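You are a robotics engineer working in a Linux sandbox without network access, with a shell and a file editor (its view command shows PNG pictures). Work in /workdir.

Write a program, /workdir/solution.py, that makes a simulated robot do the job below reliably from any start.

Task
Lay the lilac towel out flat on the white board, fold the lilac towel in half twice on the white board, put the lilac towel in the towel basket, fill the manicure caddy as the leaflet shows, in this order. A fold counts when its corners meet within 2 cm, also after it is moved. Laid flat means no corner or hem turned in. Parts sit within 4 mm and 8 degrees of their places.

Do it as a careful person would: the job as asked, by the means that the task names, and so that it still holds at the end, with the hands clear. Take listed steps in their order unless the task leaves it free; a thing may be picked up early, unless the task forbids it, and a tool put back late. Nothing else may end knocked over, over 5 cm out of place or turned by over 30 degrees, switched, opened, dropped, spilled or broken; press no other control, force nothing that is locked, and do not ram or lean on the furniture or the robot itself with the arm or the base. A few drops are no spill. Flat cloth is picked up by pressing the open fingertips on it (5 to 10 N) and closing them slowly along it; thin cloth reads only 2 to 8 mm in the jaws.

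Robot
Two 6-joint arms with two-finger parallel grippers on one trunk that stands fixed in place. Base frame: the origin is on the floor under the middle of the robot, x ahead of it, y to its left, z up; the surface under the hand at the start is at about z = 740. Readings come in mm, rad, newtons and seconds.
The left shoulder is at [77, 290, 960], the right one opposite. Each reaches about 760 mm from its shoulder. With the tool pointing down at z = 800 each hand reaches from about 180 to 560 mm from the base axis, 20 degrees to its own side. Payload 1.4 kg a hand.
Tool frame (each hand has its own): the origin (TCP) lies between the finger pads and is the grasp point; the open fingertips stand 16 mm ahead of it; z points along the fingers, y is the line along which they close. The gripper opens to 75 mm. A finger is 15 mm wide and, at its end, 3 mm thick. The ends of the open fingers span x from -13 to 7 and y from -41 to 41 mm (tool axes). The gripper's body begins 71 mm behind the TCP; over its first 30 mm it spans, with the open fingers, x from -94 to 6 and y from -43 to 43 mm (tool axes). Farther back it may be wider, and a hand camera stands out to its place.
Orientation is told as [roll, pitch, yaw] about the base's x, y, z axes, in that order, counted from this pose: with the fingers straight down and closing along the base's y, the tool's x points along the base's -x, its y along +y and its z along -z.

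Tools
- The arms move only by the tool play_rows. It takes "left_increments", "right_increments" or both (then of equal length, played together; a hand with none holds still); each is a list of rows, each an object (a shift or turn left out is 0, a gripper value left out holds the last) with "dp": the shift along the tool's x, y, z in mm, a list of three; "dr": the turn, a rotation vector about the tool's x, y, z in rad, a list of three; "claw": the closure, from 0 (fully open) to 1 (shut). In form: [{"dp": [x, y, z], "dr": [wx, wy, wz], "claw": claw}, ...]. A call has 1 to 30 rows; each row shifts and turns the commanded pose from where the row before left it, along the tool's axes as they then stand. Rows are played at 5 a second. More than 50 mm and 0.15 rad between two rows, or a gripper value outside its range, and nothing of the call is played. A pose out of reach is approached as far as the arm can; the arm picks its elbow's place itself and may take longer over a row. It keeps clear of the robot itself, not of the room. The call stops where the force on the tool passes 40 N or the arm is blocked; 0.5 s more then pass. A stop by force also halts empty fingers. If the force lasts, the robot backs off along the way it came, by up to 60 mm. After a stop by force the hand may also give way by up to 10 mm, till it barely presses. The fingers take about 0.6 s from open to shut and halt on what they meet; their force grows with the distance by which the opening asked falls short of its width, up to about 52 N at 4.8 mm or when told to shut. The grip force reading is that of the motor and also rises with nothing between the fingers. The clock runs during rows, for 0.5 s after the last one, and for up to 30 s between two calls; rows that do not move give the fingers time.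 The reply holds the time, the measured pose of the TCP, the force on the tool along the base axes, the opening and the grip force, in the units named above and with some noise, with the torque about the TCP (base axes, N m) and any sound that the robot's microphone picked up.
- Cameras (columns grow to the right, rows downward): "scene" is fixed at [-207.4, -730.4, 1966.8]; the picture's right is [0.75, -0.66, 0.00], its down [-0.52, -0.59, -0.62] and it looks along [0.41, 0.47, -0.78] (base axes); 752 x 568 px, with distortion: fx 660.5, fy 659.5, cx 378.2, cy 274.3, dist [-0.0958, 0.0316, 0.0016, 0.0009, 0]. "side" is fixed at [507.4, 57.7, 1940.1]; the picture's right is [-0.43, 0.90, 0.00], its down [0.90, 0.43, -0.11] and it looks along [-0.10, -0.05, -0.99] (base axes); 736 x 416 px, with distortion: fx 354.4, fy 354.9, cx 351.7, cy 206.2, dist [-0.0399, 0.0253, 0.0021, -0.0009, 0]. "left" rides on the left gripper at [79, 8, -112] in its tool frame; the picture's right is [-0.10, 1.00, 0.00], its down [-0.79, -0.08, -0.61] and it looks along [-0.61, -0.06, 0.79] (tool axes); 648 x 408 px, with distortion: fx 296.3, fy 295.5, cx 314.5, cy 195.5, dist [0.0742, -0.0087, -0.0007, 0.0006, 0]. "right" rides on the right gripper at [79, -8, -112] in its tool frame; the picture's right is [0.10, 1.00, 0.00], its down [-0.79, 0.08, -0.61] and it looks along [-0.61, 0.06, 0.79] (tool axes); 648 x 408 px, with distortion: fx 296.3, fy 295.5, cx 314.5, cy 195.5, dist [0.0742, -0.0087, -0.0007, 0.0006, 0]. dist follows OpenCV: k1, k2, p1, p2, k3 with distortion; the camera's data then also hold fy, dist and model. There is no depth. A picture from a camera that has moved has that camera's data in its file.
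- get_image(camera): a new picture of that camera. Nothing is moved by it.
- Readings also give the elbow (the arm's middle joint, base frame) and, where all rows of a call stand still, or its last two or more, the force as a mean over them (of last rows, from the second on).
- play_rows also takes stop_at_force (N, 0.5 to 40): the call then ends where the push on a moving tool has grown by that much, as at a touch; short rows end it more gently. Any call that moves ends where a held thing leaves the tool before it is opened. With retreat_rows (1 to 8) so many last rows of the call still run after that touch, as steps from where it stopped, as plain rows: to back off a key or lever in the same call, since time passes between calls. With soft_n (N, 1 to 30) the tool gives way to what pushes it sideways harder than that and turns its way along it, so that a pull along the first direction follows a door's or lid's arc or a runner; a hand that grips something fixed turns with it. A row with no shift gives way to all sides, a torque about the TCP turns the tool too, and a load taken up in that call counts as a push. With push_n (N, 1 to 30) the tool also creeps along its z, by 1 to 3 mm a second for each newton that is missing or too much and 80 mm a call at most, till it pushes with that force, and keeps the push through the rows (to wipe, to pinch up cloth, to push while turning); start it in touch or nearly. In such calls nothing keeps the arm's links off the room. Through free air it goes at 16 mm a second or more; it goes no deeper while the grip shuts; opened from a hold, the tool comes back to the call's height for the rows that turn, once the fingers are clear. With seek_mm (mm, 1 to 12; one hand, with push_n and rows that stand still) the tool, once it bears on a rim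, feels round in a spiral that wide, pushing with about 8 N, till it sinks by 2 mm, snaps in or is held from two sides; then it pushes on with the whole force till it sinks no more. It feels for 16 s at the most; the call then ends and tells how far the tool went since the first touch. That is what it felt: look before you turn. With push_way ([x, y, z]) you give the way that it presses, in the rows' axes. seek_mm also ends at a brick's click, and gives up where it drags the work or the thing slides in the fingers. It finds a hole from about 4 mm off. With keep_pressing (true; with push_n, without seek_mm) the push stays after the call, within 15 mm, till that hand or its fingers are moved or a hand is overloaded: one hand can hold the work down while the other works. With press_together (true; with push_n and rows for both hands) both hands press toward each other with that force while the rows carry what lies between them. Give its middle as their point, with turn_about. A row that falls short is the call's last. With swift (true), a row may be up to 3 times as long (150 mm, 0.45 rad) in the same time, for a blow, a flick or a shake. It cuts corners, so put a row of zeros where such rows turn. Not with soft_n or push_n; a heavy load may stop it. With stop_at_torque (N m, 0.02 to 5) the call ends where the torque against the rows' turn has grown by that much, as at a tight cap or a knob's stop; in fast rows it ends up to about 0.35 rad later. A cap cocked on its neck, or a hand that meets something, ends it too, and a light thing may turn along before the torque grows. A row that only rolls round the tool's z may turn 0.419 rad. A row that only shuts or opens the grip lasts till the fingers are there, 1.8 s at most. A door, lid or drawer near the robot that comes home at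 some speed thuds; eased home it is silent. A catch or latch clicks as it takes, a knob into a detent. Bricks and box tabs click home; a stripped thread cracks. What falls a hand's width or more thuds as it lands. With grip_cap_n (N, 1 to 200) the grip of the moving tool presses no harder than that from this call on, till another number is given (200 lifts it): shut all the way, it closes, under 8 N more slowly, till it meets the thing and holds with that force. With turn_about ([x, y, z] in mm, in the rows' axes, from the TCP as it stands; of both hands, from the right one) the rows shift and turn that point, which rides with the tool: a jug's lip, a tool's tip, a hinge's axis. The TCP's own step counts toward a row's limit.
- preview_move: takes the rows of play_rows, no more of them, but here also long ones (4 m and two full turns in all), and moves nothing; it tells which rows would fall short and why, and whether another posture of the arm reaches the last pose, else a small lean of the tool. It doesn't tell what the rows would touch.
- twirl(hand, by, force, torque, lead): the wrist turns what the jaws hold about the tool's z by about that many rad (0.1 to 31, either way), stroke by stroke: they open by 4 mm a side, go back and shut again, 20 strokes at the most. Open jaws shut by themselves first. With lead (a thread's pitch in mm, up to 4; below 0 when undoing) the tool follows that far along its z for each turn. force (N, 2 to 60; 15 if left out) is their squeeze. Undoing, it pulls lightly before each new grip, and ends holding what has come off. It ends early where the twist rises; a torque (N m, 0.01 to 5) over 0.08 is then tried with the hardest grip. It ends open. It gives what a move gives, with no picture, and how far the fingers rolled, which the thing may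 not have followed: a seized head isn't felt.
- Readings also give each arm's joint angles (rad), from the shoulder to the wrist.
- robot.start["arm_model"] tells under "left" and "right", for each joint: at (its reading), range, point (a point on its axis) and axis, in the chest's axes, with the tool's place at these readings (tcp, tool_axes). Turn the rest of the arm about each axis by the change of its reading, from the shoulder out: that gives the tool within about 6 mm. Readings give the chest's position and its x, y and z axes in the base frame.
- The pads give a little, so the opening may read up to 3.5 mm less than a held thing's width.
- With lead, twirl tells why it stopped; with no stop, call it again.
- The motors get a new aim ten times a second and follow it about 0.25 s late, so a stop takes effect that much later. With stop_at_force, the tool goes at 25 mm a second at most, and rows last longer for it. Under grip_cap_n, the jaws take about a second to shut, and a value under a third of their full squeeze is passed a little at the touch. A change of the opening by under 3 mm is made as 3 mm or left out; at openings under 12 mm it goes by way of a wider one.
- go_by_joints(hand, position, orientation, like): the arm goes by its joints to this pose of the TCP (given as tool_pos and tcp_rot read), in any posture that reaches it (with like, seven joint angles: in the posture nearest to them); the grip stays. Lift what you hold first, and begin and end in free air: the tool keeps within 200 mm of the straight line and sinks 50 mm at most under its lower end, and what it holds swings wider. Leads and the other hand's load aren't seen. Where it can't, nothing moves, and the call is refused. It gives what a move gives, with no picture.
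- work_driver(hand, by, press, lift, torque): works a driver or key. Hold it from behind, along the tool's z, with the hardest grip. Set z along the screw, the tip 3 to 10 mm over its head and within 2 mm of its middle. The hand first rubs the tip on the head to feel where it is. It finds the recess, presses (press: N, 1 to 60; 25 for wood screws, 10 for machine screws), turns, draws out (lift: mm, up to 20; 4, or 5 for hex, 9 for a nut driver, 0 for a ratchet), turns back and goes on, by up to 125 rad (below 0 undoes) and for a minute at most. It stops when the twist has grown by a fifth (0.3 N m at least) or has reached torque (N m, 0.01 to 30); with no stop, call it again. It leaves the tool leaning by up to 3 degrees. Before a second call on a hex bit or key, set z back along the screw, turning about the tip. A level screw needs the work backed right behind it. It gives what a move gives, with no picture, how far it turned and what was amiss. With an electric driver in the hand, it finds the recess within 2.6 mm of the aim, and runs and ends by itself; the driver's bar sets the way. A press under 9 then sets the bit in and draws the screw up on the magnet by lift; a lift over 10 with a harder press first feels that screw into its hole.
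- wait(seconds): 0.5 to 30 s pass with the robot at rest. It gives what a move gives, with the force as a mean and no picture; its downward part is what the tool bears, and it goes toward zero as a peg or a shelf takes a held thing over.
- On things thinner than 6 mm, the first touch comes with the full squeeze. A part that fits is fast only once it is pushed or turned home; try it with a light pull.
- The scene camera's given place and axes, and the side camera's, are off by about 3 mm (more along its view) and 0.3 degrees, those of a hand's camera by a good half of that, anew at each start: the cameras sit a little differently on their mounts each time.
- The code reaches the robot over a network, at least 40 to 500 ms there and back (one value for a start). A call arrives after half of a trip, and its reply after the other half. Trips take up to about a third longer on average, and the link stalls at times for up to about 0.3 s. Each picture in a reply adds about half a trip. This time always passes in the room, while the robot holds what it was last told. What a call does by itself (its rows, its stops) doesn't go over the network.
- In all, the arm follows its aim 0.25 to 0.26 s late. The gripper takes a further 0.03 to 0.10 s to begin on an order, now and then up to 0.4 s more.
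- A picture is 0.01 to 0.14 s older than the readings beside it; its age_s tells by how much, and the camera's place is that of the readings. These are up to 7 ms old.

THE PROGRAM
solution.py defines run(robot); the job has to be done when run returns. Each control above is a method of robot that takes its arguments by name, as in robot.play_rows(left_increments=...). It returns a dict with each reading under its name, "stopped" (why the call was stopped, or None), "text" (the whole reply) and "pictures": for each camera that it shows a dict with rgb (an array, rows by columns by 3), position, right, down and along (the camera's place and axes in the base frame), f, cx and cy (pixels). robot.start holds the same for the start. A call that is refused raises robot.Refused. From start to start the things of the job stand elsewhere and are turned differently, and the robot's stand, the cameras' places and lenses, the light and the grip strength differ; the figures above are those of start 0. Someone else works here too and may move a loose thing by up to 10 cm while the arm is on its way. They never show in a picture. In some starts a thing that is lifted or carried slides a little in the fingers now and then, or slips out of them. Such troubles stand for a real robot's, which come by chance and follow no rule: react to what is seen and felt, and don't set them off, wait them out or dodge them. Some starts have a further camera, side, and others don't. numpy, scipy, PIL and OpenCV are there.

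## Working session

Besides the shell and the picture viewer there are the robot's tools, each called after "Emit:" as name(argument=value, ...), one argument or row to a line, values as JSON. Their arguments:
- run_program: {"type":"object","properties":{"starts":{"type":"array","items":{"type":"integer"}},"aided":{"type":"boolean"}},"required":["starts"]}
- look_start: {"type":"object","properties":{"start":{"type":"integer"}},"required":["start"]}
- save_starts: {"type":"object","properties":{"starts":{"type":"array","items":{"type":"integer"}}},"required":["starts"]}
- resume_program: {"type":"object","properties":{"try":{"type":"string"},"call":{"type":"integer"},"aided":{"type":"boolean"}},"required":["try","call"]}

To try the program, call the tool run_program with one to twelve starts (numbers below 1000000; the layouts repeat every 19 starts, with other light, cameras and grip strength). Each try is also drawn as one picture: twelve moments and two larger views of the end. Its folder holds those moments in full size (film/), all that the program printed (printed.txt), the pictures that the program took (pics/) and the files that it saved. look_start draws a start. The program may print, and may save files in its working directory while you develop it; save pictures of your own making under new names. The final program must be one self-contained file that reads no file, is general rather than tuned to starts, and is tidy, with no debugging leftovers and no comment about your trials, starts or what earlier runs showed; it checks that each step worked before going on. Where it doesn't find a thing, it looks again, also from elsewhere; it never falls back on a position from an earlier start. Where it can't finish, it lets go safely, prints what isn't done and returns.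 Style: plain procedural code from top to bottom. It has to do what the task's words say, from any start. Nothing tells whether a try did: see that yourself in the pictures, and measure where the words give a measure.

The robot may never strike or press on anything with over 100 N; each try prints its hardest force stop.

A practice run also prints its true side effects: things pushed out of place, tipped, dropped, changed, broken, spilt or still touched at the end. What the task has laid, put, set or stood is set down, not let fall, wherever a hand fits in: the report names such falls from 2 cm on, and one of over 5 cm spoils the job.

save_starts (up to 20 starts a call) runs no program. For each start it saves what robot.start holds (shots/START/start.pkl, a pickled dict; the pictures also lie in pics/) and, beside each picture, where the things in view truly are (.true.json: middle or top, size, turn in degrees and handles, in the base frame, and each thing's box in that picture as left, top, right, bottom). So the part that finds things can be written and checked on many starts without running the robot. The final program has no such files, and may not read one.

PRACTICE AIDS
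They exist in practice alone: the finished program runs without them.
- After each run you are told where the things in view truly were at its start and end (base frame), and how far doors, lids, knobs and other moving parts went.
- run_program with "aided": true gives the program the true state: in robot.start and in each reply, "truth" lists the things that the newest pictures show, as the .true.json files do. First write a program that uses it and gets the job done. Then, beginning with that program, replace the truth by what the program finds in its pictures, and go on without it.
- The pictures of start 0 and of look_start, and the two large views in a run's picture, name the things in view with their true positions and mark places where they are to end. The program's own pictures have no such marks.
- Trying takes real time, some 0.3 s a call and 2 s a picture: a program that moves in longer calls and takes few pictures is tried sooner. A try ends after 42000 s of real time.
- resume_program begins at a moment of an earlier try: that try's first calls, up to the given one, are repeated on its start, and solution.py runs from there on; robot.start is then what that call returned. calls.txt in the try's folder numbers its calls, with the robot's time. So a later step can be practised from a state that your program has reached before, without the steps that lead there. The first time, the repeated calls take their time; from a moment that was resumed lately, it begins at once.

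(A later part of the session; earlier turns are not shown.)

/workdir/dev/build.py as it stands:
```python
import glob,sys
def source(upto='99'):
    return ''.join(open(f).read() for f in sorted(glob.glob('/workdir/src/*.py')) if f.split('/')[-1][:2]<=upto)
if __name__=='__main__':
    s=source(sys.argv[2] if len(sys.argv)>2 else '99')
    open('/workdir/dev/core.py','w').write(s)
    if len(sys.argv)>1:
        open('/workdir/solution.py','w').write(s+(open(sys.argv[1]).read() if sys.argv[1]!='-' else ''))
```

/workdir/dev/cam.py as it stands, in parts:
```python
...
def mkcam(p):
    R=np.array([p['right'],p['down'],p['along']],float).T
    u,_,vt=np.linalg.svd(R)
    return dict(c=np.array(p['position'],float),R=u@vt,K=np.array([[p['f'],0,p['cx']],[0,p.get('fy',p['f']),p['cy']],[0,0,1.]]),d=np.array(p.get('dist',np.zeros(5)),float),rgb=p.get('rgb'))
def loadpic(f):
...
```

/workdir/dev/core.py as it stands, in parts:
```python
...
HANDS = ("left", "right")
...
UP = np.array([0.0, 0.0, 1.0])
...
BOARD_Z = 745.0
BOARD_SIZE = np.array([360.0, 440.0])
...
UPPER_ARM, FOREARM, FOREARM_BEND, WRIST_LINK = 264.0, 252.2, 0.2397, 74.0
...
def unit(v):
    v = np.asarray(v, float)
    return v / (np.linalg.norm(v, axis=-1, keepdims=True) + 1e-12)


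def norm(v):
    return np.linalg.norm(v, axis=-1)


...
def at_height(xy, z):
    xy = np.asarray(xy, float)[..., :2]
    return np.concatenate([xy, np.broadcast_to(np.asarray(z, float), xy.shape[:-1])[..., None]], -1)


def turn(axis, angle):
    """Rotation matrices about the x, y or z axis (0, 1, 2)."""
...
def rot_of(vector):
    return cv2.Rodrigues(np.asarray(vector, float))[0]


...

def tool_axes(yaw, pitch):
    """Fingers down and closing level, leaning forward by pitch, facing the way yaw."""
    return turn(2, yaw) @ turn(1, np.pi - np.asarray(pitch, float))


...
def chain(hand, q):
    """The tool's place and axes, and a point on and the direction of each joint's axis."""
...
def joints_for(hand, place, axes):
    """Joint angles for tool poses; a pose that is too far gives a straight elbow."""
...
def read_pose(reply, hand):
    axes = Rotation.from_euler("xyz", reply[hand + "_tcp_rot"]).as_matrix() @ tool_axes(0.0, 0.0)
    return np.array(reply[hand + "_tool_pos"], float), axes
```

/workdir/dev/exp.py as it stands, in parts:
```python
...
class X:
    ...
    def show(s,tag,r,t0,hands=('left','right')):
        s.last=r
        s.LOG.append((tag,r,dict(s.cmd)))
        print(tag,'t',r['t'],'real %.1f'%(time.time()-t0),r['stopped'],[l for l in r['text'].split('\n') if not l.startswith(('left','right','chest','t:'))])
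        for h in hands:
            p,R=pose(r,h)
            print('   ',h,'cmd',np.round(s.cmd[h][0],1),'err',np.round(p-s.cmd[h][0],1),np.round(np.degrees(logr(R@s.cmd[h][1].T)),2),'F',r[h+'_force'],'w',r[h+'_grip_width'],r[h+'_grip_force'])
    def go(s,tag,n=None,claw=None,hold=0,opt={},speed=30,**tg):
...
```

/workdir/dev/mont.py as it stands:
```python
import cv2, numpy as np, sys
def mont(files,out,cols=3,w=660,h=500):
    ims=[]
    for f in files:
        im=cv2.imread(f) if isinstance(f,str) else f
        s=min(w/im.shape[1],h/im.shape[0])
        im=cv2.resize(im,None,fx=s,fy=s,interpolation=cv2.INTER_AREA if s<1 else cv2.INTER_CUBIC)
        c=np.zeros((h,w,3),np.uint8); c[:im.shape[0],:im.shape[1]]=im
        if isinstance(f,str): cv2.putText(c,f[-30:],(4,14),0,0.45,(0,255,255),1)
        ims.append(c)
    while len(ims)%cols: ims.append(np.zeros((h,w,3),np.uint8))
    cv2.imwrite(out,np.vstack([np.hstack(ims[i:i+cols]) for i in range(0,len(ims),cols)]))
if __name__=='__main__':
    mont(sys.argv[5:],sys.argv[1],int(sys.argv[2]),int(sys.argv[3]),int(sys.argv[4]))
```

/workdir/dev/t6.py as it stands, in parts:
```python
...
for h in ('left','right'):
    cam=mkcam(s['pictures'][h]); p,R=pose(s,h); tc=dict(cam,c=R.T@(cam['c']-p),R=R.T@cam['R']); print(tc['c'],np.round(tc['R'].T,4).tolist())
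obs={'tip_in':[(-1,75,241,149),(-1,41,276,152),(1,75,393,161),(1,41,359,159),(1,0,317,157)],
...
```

```bash
cd /workdir; cat > src/30_cam.py <<'E'
# ---------------------------------------------------------------- cameras and self-calibration
#
# One Kalman filter holds, for each arm, joint offsets (6), sag of shoulder and elbow (2), a shift of
# its foot (3), the camera's seat (6) and the play that the joints have at present (6), and then
# x, y and yaw of the board and of the caddy.

ARM_SIGMA = np.r_[np.radians([0.7, 1.5, 1.5, 2.5, 1.5, 1.2, 0.5, 0.5]), 7.0, 3.0, 3.0,
                  [1.2] * 3, [0.003] * 3, np.radians([0.15, 0.15, 0.2, 0.3, 0.3, 0.3])]
SLOT = {"left": slice(0, 23), "right": slice(23, 46), "board": slice(46, 49), "caddy": slice(49, 52)}
FINGER_PARTS = (np.array([[8, -1, 17], [-8, -1, 17], [8, 3, 17], [8, 8, -15], [-32, -1, -12], [8, -1, -15]], float),
                np.array([[8, 8, -15], [-32, -1, -12], [8, -1, -15], [7, 27, -52], [7, 28, -70], [-50, -1, -36],
                          [-50, -1, -70], [-50, 28, -70]], float))
PALM = np.array([[x, y, z] for x in (-20, 8) for y in (-45, 45) for z in (-59, -100)], float)


def true_joints(st, hand, q, belief=None):
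    x = (st.belief if belief is None else belief)[SLOT[hand]]
    forearm = np.sin(q[1] + q[2] - FOREARM_BEND)
    sag = np.array([0, x[6] * (np.sin(q[1]) + forearm - 1.5), x[7] * (forearm - 0.9), 0, 0, 0])
    return q + x[:6] + sag + x[17:] * np.exp(-norm(q - st.seen_at[hand]) / 0.8)


def true_pose(st, hand, q, belief=None):
    place, axes = chain(hand, true_joints(st, hand, q, belief))[:2]
    return place + (st.belief if belief is None else belief)[SLOT[hand]][8:11], axes


def joints_to_read(st, hand, place, axes):
    """The joint readings at which the tool truly has this pose."""
    q = joints_for(hand, place - st.belief[SLOT[hand]][8:11], axes)
    middle = q.reshape(-1, 6).mean(0)
    return q - (true_joints(st, hand, middle) - middle)


def seat_camera(st, view, belief=None):
    """The view with its camera where the calibration puts it."""
    x = (st.belief if belief is None else belief)[SLOT[view.name]]
    place, axes = true_pose(st, view.name, view.q, belief)
    seat, seat_axes = st.seat[view.name]
    return SimpleNamespace(**{**vars(view), "place": place + axes @ (seat + x[11:14]), "tool": place, "tool_axes": axes,
                              "axes": axes @ rot_of(x[14:17]) @ seat_axes})


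def raw_view(name, picture):
    u, _, vt = np.linalg.svd(np.array([picture["right"], picture["down"], picture["along"]], float).T)
    lens = np.array([[picture["f"], 0, picture["cx"]], [0, picture.get("fy", picture["f"]), picture["cy"]], [0, 0, 1.0]])
    return SimpleNamespace(name=name, rgb=np.asarray(picture["rgb"]), place=np.array(picture["position"], float),
                           axes=u @ vt, lens=lens, dist=np.array(picture.get("dist", np.zeros(5)), float))


def make_view(st, name, picture):
    view = raw_view(name, picture)
    view.soft = cv2.GaussianBlur(view.rgb.astype(np.float32), (0, 0), 0.7) + 3.0
    view.free = np.ones(view.rgb.shape[:2], np.uint8)
    if name not in HANDS:
        return view
    seat, seat_axes = st.seat[name]
    axes = view.axes @ seat_axes.T
    view.q = joints_for(name, view.place - axes @ seat, axes)
    half = st.reply[name + "_grip_width"] / 2
    own = SimpleNamespace(place=seat, axes=seat_axes, lens=view.lens, dist=view.dist)
    for part in [PALM] + [(part + [0, half, 0]) * [1, side, 1] for part in FINGER_PARTS for side in (-1, 1)]:
        cv2.fillConvexPoly(view.free, cv2.convexHull(np.int32(project(own, part))), 0)
    view.free = cv2.erode(view.free, np.ones((7, 7), np.uint8))
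    return seat_camera(st, view)


def look(st, name):
    return make_view(st, name, st.robot.get_image(camera=name)["pictures"][name])


def project(view, points):
    local = (np.asarray(points, float) - view.place) @ view.axes
    depth = np.maximum(local[..., 2], 1.0)
    x, y = local[..., 0] / depth, local[..., 1] / depth
    k1, k2, p1, p2, k3 = view.dist
    r2 = np.minimum(x * x + y * y, 2.2)
    gain = 1 + r2 * (k1 + r2 * (k2 + r2 * k3))
    u = view.lens[0, 0] * (x * gain + 2 * p1 * x * y + p2 * (r2 + 2 * x * x)) + view.lens[0, 2]
    v = view.lens[1, 1] * (y * gain + p1 * (r2 + 2 * y * y) + 2 * p2 * x * y) + view.lens[1, 2]
    return np.clip(np.stack([u, v], -1), -5000, 5000)


def rays(view, pixels):
    pixels = np.asarray(pixels, float)
    flat = cv2.undistortPointsIter(pixels.reshape(-1, 1, 2), view.lens, view.dist, None, None, (3, 20, 1e-7))
    return (at_height(flat.reshape(-1, 2), 1.0) @ view.axes.T).reshape(pixels.shape[:-1] + (3,))


def on_level(view, pixels, z):
    way = rays(view, pixels)
    return view.place + way * ((z - view.place[2]) / way[..., 2])[..., None]


def sample(image, pixels):
    """The image's values at these pixels; zero outside the picture."""
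    flat = pixels.reshape(-1, 2).astype(np.float32)
    rows = -(-len(flat) // 1024)
    grid = np.resize(flat, (rows, 1024, 2))
    values = cv2.remap(image.astype(np.float32), grid[..., 0], grid[..., 1], cv2.INTER_LINEAR)
    return values.reshape((-1,) + image.shape[2:])[:len(flat)].reshape(pixels.shape[:-1] + image.shape[2:])


def in_sight(view, pixels):
    return sample(view.free, pixels) > 0.99


def level_grid(low, high, step, z):
    """Points on a level; the first index runs along x, the second along y."""
    x, y = np.meshgrid(np.arange(low[0], high[0], step), np.arange(low[1], high[1], step), indexing="ij")
    return np.stack([x, y, np.full_like(x, z)], -1)


def placed(pose, points):
    """Points of a thing that stands at pose (x, y, yaw), in the base frame."""
    return np.asarray(points, float) @ turn(2, pose[2]).T + [pose[0], pose[1], 0.0]


def local_to(pose, points):
    return (np.asarray(points, float)[..., :2] - pose[:2]) @ turn(2, pose[2])[:2, :2]


def pose_of(st, thing):
    return st.belief[SLOT[thing]].copy()


def set_pose(st, thing, pose, spread):
    """Take a thing's pose as newly found, to within spread."""
    slot = SLOT[thing]
    st.belief[slot] = pose
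    st.doubt[slot, :] = st.doubt[:, slot] = 0
    st.doubt[slot, slot] = np.diag(np.array([spread, spread, spread / 200]) ** 2)


def loosen(st, thing, spread):
    st.doubt[SLOT[thing], SLOT[thing]] += np.diag(np.array([spread, spread, spread / 200]) ** 2)


def register(st, view, thing, find_edges, reaches, least):
    """Fit the calibration and the thing's pose to its edges in a hand's picture.

    find_edges(view, pose, reach) gives points of the thing, the pixels where its edges were found within
    reach of them, and the edges' normals. Returns the view as corrected, or None if they do not fit.
    """
    hand = view.name
    play = np.arange(SLOT[hand].stop - 6, SLOT[hand].stop)
    kept = np.ones(len(st.belief))
    kept[play] = 0.8 * np.exp(-norm(view.q - st.seen_at[hand]) / 0.8)
    prior, doubt = st.belief * kept, st.doubt * np.outer(kept, kept)
    doubt[play, play] += ARM_SIGMA[17:] ** 2 * (1 - kept[play] ** 2)
    seen_before, st.seen_at[hand] = st.seen_at[hand], view.q
    used = np.r_[SLOT[hand], SLOT[thing]]
    steps = np.r_[ARM_SIGMA, 1.0, 1.0, 0.005] * 0.01
    belief, trust = prior.copy(), np.linalg.inv(doubt)

    def pixels(guess, points):
        return project(seat_camera(st, view, guess), placed(guess[SLOT[thing]], points))

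    for reach in reaches:
        points, found, normals = find_edges(seat_camera(st, view, belief), belief[SLOT[thing]], reach)
        if len(points) < least:
            st.seen_at[hand] = seen_before
            return None
        now = pixels(belief, points)
        slope = np.zeros((len(points), len(belief)))
        for index, step in zip(used, steps):
            slope[:, index] = ((pixels(belief + step * (np.arange(len(belief)) == index), points) - now) * normals).sum(1) / step
        miss = ((found - now) * normals).sum(1)
        change = np.zeros(len(belief))
        for scale in (reach, reach / 2, reach / 4, reach / 6):
            left = miss - slope @ change
            weight = 1 / (1 + (left / max(scale, 0.6)) ** 2) ** 2 * min(1.0, 25 / len(points)) / 0.5 ** 2
            gained = trust + slope.T @ (slope * weight[:, None])
            change = np.linalg.solve(gained, slope.T @ (weight * miss) + trust @ (prior - belief))
        belief += change
    fits = np.abs(miss - slope @ change) < 1.2
    if fits.sum() < least or fits.mean() < 0.6 or (belief - prior) @ trust @ (belief - prior) > 45:
        st.seen_at[hand] = seen_before
        return None
    st.belief, st.doubt = belief, np.linalg.inv(gained)
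    return seat_camera(st, view)


def edge_profiles(view, points, along, outward, reach):
    """Lines of pixels across a modelled edge, running outward: middles, normals, offsets and pixels."""
    middle = project(view, points)
    way = unit(project(view, points + along) - middle)
    normals = np.stack([-way[:, 1], way[:, 0]], -1)
    normals *= np.sign(((project(view, points + outward) - middle) * normals).sum(1))[:, None]
    offsets = np.arange(-reach - 3, reach + 3.1, 0.5)
    return middle, normals, offsets, middle[:, None] + offsets[None, :, None] * normals[:, None]


def step_offset(profiles, offsets, best, span):
    """Where each profile makes its step, within the window of span samples that starts at best."""
    window = np.take_along_axis(profiles, best[:, None] + np.arange(span + 1), 1)
    share = np.clip((window - window[:, :1]) / (window[:, -1:] - window[:, :1] + 1e-9), 0, 1)
    return offsets[best + span] - 0.5 * (share.sum(1) - 0.5)


# ---------------------------------------------------------------- the white board

def warmth(colours):
    """Low on the board and the towel, high on wood."""
    return np.log((colours[..., 0] + 1e-3) / (colours[..., 2] + 1e-3))


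def rectangle(size):
    return np.array([[1, 1], [-1, 1], [-1, -1], [1, -1]]) * np.asarray(size) / 2


def board_edges(view, pose, reach):
    corners = at_height(rectangle(BOARD_SIZE), BOARD_Z)
    points = np.concatenate([np.linspace(a, b, 70)[1:-1] for a, b in zip(corners, np.roll(corners, -1, 0))])
    along = np.repeat(unit(np.roll(corners, -1, 0) - corners), 68, 0) @ turn(2, pose[2]).T
    middle, normals, offsets, lines = edge_profiles(view, placed(pose, points), along, np.cross(along, UP), reach)
    colours, free = sample(view.soft, lines), in_sight(view, lines)
    warm, blue, span = warmth(colours), colours[..., 2], 12
    rise = warm[:, span:] - warm[:, :-span]
    rise *= free[:, span:] & free[:, :-span] & (blue[:, :-span] > np.maximum(85, 1.15 * blue[:, span:]))
    rise *= (warm[:, :-span] < 0.5) & (colours[:, :-span, 1] > 0.97 * blue[:, :-span]) & (colours[:, span:, 0] > 60)
    best, good = rise.argmax(1), rise.max(1) > 0.25
    offset = step_offset(blue, offsets, best, span)
    return points[good], (middle + offset[:, None] * normals)[good], normals[good]


def best_rectangle(score, grid, size, bands, yaws):
    """The pose of a rectangle that best fits a map. bands: (from, to, weight), by distance outside its outline."""
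    step = grid[1, 0, 0] - grid[0, 0, 0]
    half = int((norm(size) / 2 + 30) / step)
    offsets = level_grid([-half * step] * 2, [(half + 0.5) * step] * 2, step, 0.0)
    best = (-np.inf, None)
    for yaw in yaws:
        outside = (np.abs(local_to(np.array([0, 0, yaw]), offsets)) - np.asarray(size) / 2).max(-1)
        kernel = np.zeros(outside.shape, np.float32)
        for low, high, weight in bands:
            band = (outside >= low) & (outside < high)
            kernel[band] = weight / band.sum()
        fit = cv2.filter2D(score.astype(np.float32), -1, kernel, borderType=cv2.BORDER_CONSTANT)
        cell = np.unravel_index(fit.argmax(), fit.shape)
        best = max(best, (fit[cell], np.r_[grid[cell][:2], yaw]), key=lambda item: item[0])
    return best


def find_board(st, views):
    """Search these views for the board; True if it is there."""
    grid = level_grid((100, -520), (900, 520), 5.0, BOARD_Z)
    votes, count = np.zeros(grid.shape[:2]), np.zeros(grid.shape[:2])
    for view in views:
        pixels = project(view, grid)
        colours, free = sample(view.soft, pixels), in_sight(view, pixels)
        warm, light = warmth(colours), colours[..., 0] > 0.45 * np.percentile(view.soft[..., 0], 97)
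        vote = free * light * np.clip((0.47 - warm) / 0.08, -1, 1)
        votes, count = votes + vote, count + np.abs(vote)
    fit, pose = best_rectangle(votes / np.maximum(count, 1), grid, BOARD_SIZE, ((-35, -5, 1), (5, 30, -1)),
                               np.radians(np.arange(-90, 90, 3)))
    if fit > 0.7:
        set_pose(st, "board", pose, 10.0)
    return fit > 0.7


def look_at_board(st, hand):
    """A picture by this hand, its camera's pose corrected by the board's edges where they show."""
    view = look(st, hand)
    view = register(st, view, "board", board_edges, (28, 12, 5, 3), 40) or view
    return view


E
cat > src/90_run.py <<'E'
def start_state(robot):
    start = robot.start
    st = SimpleNamespace(robot=robot, reply=start, seat={}, aim={}, seen_at={}, claw={})
    st.belief = np.zeros(52)
    st.doubt = np.diag(np.r_[ARM_SIGMA, ARM_SIGMA, [100.0, 100.0, 1.0] * 2] ** 2)
    for hand in HANDS:
        place, axes = read_pose(start, hand)
        view = raw_view(hand, start["pictures"][hand] if hand in start.get("pictures", {})
                        else robot.get_image(camera=hand)["pictures"][hand])
        st.seat[hand] = (axes.T @ (view.place - place), axes.T @ view.axes)
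        st.aim[hand] = st.seen_at[hand] = joints_for(hand, place, axes)
        st.claw[hand] = 1 - start[hand + "_grip_width"] / 75.0
    return st


E
python3 dev/build.py; cat > dev/t8.py <<'E'
import sys,pickle,time; sys.path.insert(0,'/workdir/dev')
import core; from core import *
from mont import mont
np.set_printoptions(precision=1,suppress=True,linewidth=200)
for i in range(19):
    s=pickle.load(open(f'shots/{i}/start.pkl','rb')); st=start_state(SimpleNamespace(start=s))
    import json
    b=[t for t in json.load(open(f'shots/{i}/pics/000_side.true.json'))['things'] if t['name']=='white board'][0]
    vs=[make_view(st,n,p) for n,p in s['pictures'].items() if n!='side']
    t=time.time(); ok=find_board(st,vs); p0=pose_of(st,'board')
    res=[register(st,v,'board',board_edges,(28,12,5,3),40) is not None for v in vs if v.name in HANDS]; p=pose_of(st,'board')
    print(i,ok,p0[:2]-b['top'][:2],round(np.degrees(p0[2])-90-b['yaw'],1),res,p[:2]-b['top'][:2],round(np.degrees(p[2])-90-b['yaw'],1),round(time.time()-t,2))
for k in (0,2,5):
    s=pickle.load(open(f'shots/{k}/start.pkl','rb')); st=start_state(SimpleNamespace(start=s))
    L=pickle.load(open(f'runs/004_start{k}/log.pkl','rb'))
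    find_board(st,[make_view(st,n,p) for n,p in s['pictures'].items()])
    out=[]
    for i,l in enumerate(L):
        if l[0] in('pic left','pic right') and L[i-1][0] in('cal','above'):
            h=l[0][4:]; st.reply=l[3]; v=make_view(st,h,l[1]['pictures'][h]); b0=pose_of(st,'board')
            w=register(st,v,'board',board_edges,(28,12,5,3),40)
            if w is None: out.append('FAIL'); continue
            out.append('%s%s'%(h[0],np.r_[local_to(b0,v.tool)-local_to(pose_of(st,'board'),w.tool),v.tool[2]-w.tool[2]]))
    print(k,' '.join(out)); print('  board',pose_of(st,'board')*[1,1,57.3])
    for h in HANDS: x=st.belief[SLOT[h]]; print('  ',h,np.degrees(x[:8]),x[8:14],np.degrees(x[14:17]))
im=v.rgb[:,:,::-1].copy(); im[v.free==0]//=2; im[...,1][v.free==0]+=60
v=vs[1]; im2=v.rgb[:,:,::-1].copy(); im2[v.free==0]//=2; im2[...,1][v.free==0]+=60
v=vs[2]; im3=v.rgb[:,:,::-1].copy(); im3[v.free==0]//=2; im3[...,1][v.free==0]+=60
mont([im,im2,im3],'v/m1.png',3,648,408)
E
python3 dev/t8.py
```

```text
0 True [-5.  3.] -2.0 [True, True] [ 3.5 -0.5] -0.3 0.29
1 True [10.  7.] 3.0 [True, True] [3.8 3. ] 0.7 0.41
2 True [12.  7.] 2.0 [True, True] [4.2 1.9] -1.0 0.28
3 True [ 9. -6.] 0.0 [True, True] [ 0.6 -2.5] -1.4 0.27
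4 True [ 8. 10.] 2.0 [True, True] [3.1 2.1] -1.2 0.27
5 True [-1. 11.] -1.0 [True, True] [-2.6  4.2] 0.6 0.29
6 True [17.  7.] -1.0 [True, True] [ 4.7 -3.5] -0.9 0.27
7 True [0. 1.] 0.0 [True, True] [-8.4  0.4] -0.0 0.28
8 True [0. 0.] 3.0 [True, True] [ 3.4 -0.2] -0.4 0.28
9 True [1. 4.] 1.0 [True, True] [-2.9  0.5] -0.5 0.28
10 True [-1. -1.] 2.0 [True, True] [-0.6 -1. ] -0.7 0.54
11 False [-491.  -35.] 0.0 [False, False] [-491.  -35.] 0.0 0.28
12 True [-1.  4.] 1.0 [True, True] [5.1 3.8] 0.2 0.29
13 True [-3. -5.] -2.0 [True, True] [3.9 0.6] -2.5 0.29
14 True [5. 4.] -3.0 [True, True] [-6.   4.9] -1.6 0.32
15 True [-2. -2.] -3.0 [True, True] [-0.3  2.5] 0.0 0.29
16 True [ 5. -2.] -1.0 [True, True] [6.4 1.9] 1.0 0.3
17 True [4. 8.] -2.0 [True, True] [6.7 1.9] 0.3 0.3
18 True [-5.  1.] -2.0 [True, True] [-5.7  0.3] -1.3 0.38
0 l[-3.5 -1.7 -2.7] l[1.6 0.1 0.7] l[ 0.8 -2.6  0.7] l[ 1.  -1.7  1.5] l[-1.2  1.5 -0.9] l[-1.  -1.6  0.2] l[-1.7  0.7 -1.2] l[-0.9 -0.9  0.4] l[ 1.2  1.9 -1.4] l[-0.4 -0.8 -0.8] r[-0.8  3.1  1.9] r[ 0.3 -2.4 -1.9] r[1.4 0.5 1.7] r[-0.  -3.7  0.8] r[-0.   0.9 -0.2] r[ 0.6 -0.4  0.3] r[-1.1 -0.7  0.3] r[0.8 1.8 1. ] r[-1.4 -2.9 -0.6] r[ 0.4  2.  -0.1] r[-0.4  0.2  0.2] FAIL
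  board [481.1 -68.7  -1.3]
   left [-0.1 -0.7  0.7 -0.3 -0.3 -0.2 -0.2  0. ] [ 2.5 -0.4 -0.5  1.  -0.4 -0.3] [0.1 0.  0. ]
   right [ 0.5 -0.6  0.6 -1.5  2.   0.4  0.4  0.1] [-3.1  0.7  0.2  0.7 -0.5 -0.5] [0.  0.1 0. ]
2 l[-6.2  1.5 -4.2] l[-1.5  2.  -0.2] l[ 0.6 -1.4 -1. ] l[-0.4  0.3 -0.4] l[-0.2  1.2 -1.6] l[ 0.8 -0.1 -1.1] l[-0.6 -2.5  1.1] l[0.2 0.9 0.2] l[0.6 0.7 0.1] l[-1.2  0.8  0.9] r[-6.9  1.3 10.7] r[ -3.6   3.9 -11.3] r[-0.8  0.7  0.1] r[ 0.8 -0.   0.2] r[0.1 1.5 0.7] r[ 0.1 -0.2 -0.4] r[-1.2  1.9  2.4] r[-0.6 -2.2  0.2] r[ 0.2  0.3 -0.1] r[ 1.1 -2.5 -0.5] r[-1.1  1.4 -0.4] FAIL
  board [411.2  53.3   0.3]
   left [ 0.3 -0.7  0.3 -3.   0.5 -0.7  0.5  0. ] [-8.2  0.   1.1  0.5  1.1 -0.7] [ 0.1  0.  -0.1]
   right [-0.9 -0.1  0.2  2.  -1.4 -0.1  0.1  0. ] [10.   0.6 -1.5  0.1 -0.8 -0.2] [-0.2 -0.   0. ]
5 l[-10.4 -11.    4.3] l[ 2.6  2.  -1.1] l[ 1.   0.8 -0.6] l[-0.1  2.1  0.2] l[-0.8 -2.2 -0. ] l[ 1.1 -1.2  0.7] l[ 0.7 -0.  -0.2] l[-1.1 -1.9  1.1] l[0.7 1.2 0.7] l[ 0.1  0.3 -1. ] r[ 4.5 -0.1  1.1] r[-1.5  0.4  2. ] r[-1.3 -1.7  0.3] r[-0.8 -1.1 -0.6] r[ 0.1  0.7 -0. ] r[0.5 2.9 1.4] r[-0.6 -2.   0.4] r[ 0.4 -0.3 -0.1] r[-0.9  2.   1.4] r[ 0.  -0.   0.2] r[6.6 4.7 8.6] FAIL
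  board [493.  -14.1   0.9]
   left [-0.1  0.1  0.3  1.3 -1.9  0.2  0.1 -0. ] [ 3.3 -0.5 -0.5 -1.4 -0.7  0.1] [0.1 0.  0. ]
   right [ 0.2  1.  -1.2  1.8  1.4  1.3  0.6 -0.1] [ 0.2  0.4 -0.2 -0.4  0.7  0. ] [-0.1 -0.1 -0. ]
```

View /workdir/v/m1.png

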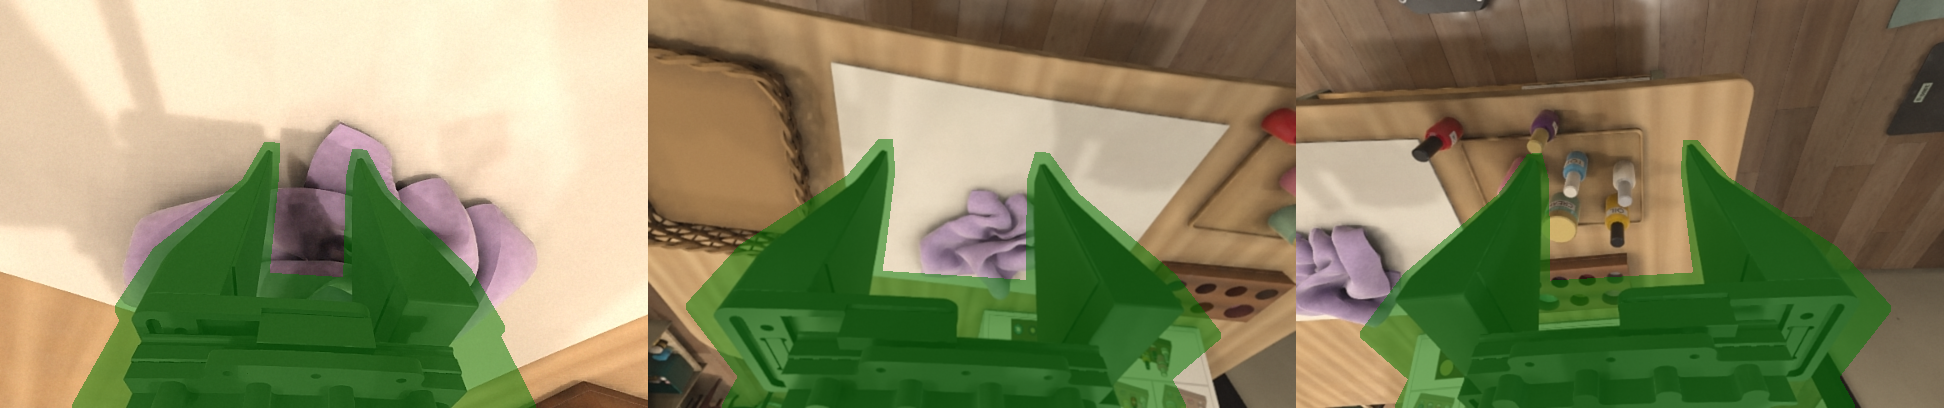

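```bash
cd /workdir; ls; ls src dev runs; wc -l src/*; cat src/10_head.py src/20_kin.py
```

```text
dev
pics
runs
shots
solution.py
src
start0
v
dev:
__pycache__
build.py
cam.py
core.py
exp.py
kin.py
mont.py
summ.py
t1.py
t2.py
t3.py
t4.py
t5.py
t6.py
t7.py
t8.py

runs:
002_start0
003_start0
004_start0
004_start2
004_start5

src:
10_head.py
20_kin.py
30_cam.py
90_run.py
   26 src/10_head.py
  110 src/20_kin.py
  268 src/30_cam.py
   15 src/90_run.py
  419 total
"""Flatten, fold and put away the lilac towel, then fill the manicure caddy.

Lengths are in mm, angles in rad, places in the base frame. The hand cameras do the seeing. The white
board and the caddy have known shapes, so every picture of them also corrects the arms' readings.
"""
from types import SimpleNamespace

import cv2
import numpy as np
from scipy import ndimage
from scipy.spatial.transform import Rotation

HANDS = ("left", "right")
SIDE = {"left": 1.0, "right": -1.0}
OTHER = {"left": "right", "right": "left"}
UP = np.array([0.0, 0.0, 1.0])

TABLE_Z = 740.0
BOARD_Z = 745.0
BOARD_SIZE = np.array([360.0, 440.0])


class GiveUp(Exception):
    """A step cannot be finished."""


# ---------------------------------------------------------------- geometry and the arms' kinematics

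UPPER_ARM, FOREARM, FOREARM_BEND, WRIST_LINK = 264.0, 252.2, 0.2397, 74.0
TOOL_OFFSET = np.array([44.0, 0.0, 166.3])
JOINT_LOW = np.array([-2.5, -1.0, 0.50, -1.45, -1.45, -1.98])
JOINT_HIGH = np.array([2.5, 2.0, 2.90, 1.48, 1.45, 1.98])
JOINT_STIFFNESS = np.array([80.0, 80.0, 80.0, 10.0, 10.0, 10.0])
JOINT_DRAG = np.radians([0.22, 1.0, 1.0, 0.7, 0.5, 0.4])
FINGERTIP = 16.0


def unit(v):
    v = np.asarray(v, float)
    return v / (np.linalg.norm(v, axis=-1, keepdims=True) + 1e-12)


def norm(v):
    return np.linalg.norm(v, axis=-1)


def wrap(angle):
    return (angle + np.pi) % (2 * np.pi) - np.pi


def heading(angle):
    return np.stack([np.cos(angle), np.sin(angle)], -1)


def bearing(v):
    return np.arctan2(v[..., 1], v[..., 0])


def at_height(xy, z):
    xy = np.asarray(xy, float)[..., :2]
    return np.concatenate([xy, np.broadcast_to(np.asarray(z, float), xy.shape[:-1])[..., None]], -1)


def turn(axis, angle):
    """Rotation matrices about the x, y or z axis (0, 1, 2)."""
    angle = np.asarray(angle, float)
    i, j = (axis + 1) % 3, (axis + 2) % 3
    m = np.zeros(angle.shape + (3, 3))
    m[..., axis, axis] = 1
    m[..., i, i] = m[..., j, j] = np.cos(angle)
    m[..., j, i] = np.sin(angle)
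    m[..., i, j] = -m[..., j, i]
    return m


def rot_of(vector):
    return cv2.Rodrigues(np.asarray(vector, float))[0]


def vec_of(matrix):
    return Rotation.from_matrix(matrix).as_rotvec()


def tool_axes(yaw, pitch):
    """Fingers down and closing level, leaning forward by pitch, facing the way yaw."""
    return turn(2, yaw) @ turn(1, np.pi - np.asarray(pitch, float))


def arm_base(hand):
    return np.array([60.0, 300.0 * SIDE[hand], 960.0])


def azimuth(hand, place):
    return bearing(np.asarray(place)[..., :2] - arm_base(hand)[:2])


def chain(hand, q):
    """The tool's place and axes, and a point on and the direction of each joint's axis."""
    plane = turn(2, q[0])
    tilt = np.cumsum(q[1:4])
    shoulder = arm_base(hand) + 20.0 * plane[:, 0]
    elbow = shoulder + UPPER_ARM * plane @ turn(1, tilt[0])[:, 2]
    wrist = elbow + FOREARM * plane @ turn(1, tilt[1] - FOREARM_BEND)[:, 2]
    link = plane @ turn(1, tilt[2])
    cross = wrist + WRIST_LINK * link[:, 2]
    axes = link @ turn(0, q[4]) @ turn(2, q[5])
    points = np.array([arm_base(hand), shoulder, elbow, wrist, cross, cross])
    ways = np.array([UP, plane[:, 1], plane[:, 1], plane[:, 1], link[:, 0], axes[:, 2]])
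    return cross + axes @ TOOL_OFFSET, axes, points, ways


def joints_for(hand, place, axes):
    """Joint angles for tool poses; a pose that is too far gives a straight elbow."""
    cross = place - axes @ TOOL_OFFSET - arm_base(hand)
    swing = bearing(cross)
    m = turn(2, -swing) @ axes
    tilt = np.arctan2(m[..., 0, 2], m[..., 2, 2]) % (2 * np.pi)
    out = norm(cross[..., :2]) - 20.0 - WRIST_LINK * np.sin(tilt)
    high = cross[..., 2] - WRIST_LINK * np.cos(tilt)
    bend = np.arccos(np.clip((out ** 2 + high ** 2 - UPPER_ARM ** 2 - FOREARM ** 2) / (2 * UPPER_ARM * FOREARM), -1, 1))
    shoulder = np.arctan2(out, high) - np.arctan2(FOREARM * np.sin(bend), UPPER_ARM + FOREARM * np.cos(bend))
    elbow = bend + FOREARM_BEND
    return np.stack([swing, shoulder, elbow, tilt - shoulder - elbow, -np.arcsin(np.clip(m[..., 1, 2], -1, 1)),
                     np.arctan2(m[..., 1, 0], m[..., 1, 1])], -1)


def joint_room(q):
    """How far the joints are from their ends; below zero is out of reach."""
    return np.minimum(q - JOINT_LOW, JOINT_HIGH - q).min(-1)


def read_pose(reply, hand):
    axes = Rotation.from_euler("xyz", reply[hand + "_tcp_rot"]).as_matrix() @ tool_axes(0.0, 0.0)
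    return np.array(reply[hand + "_tool_pos"], float), axes
```

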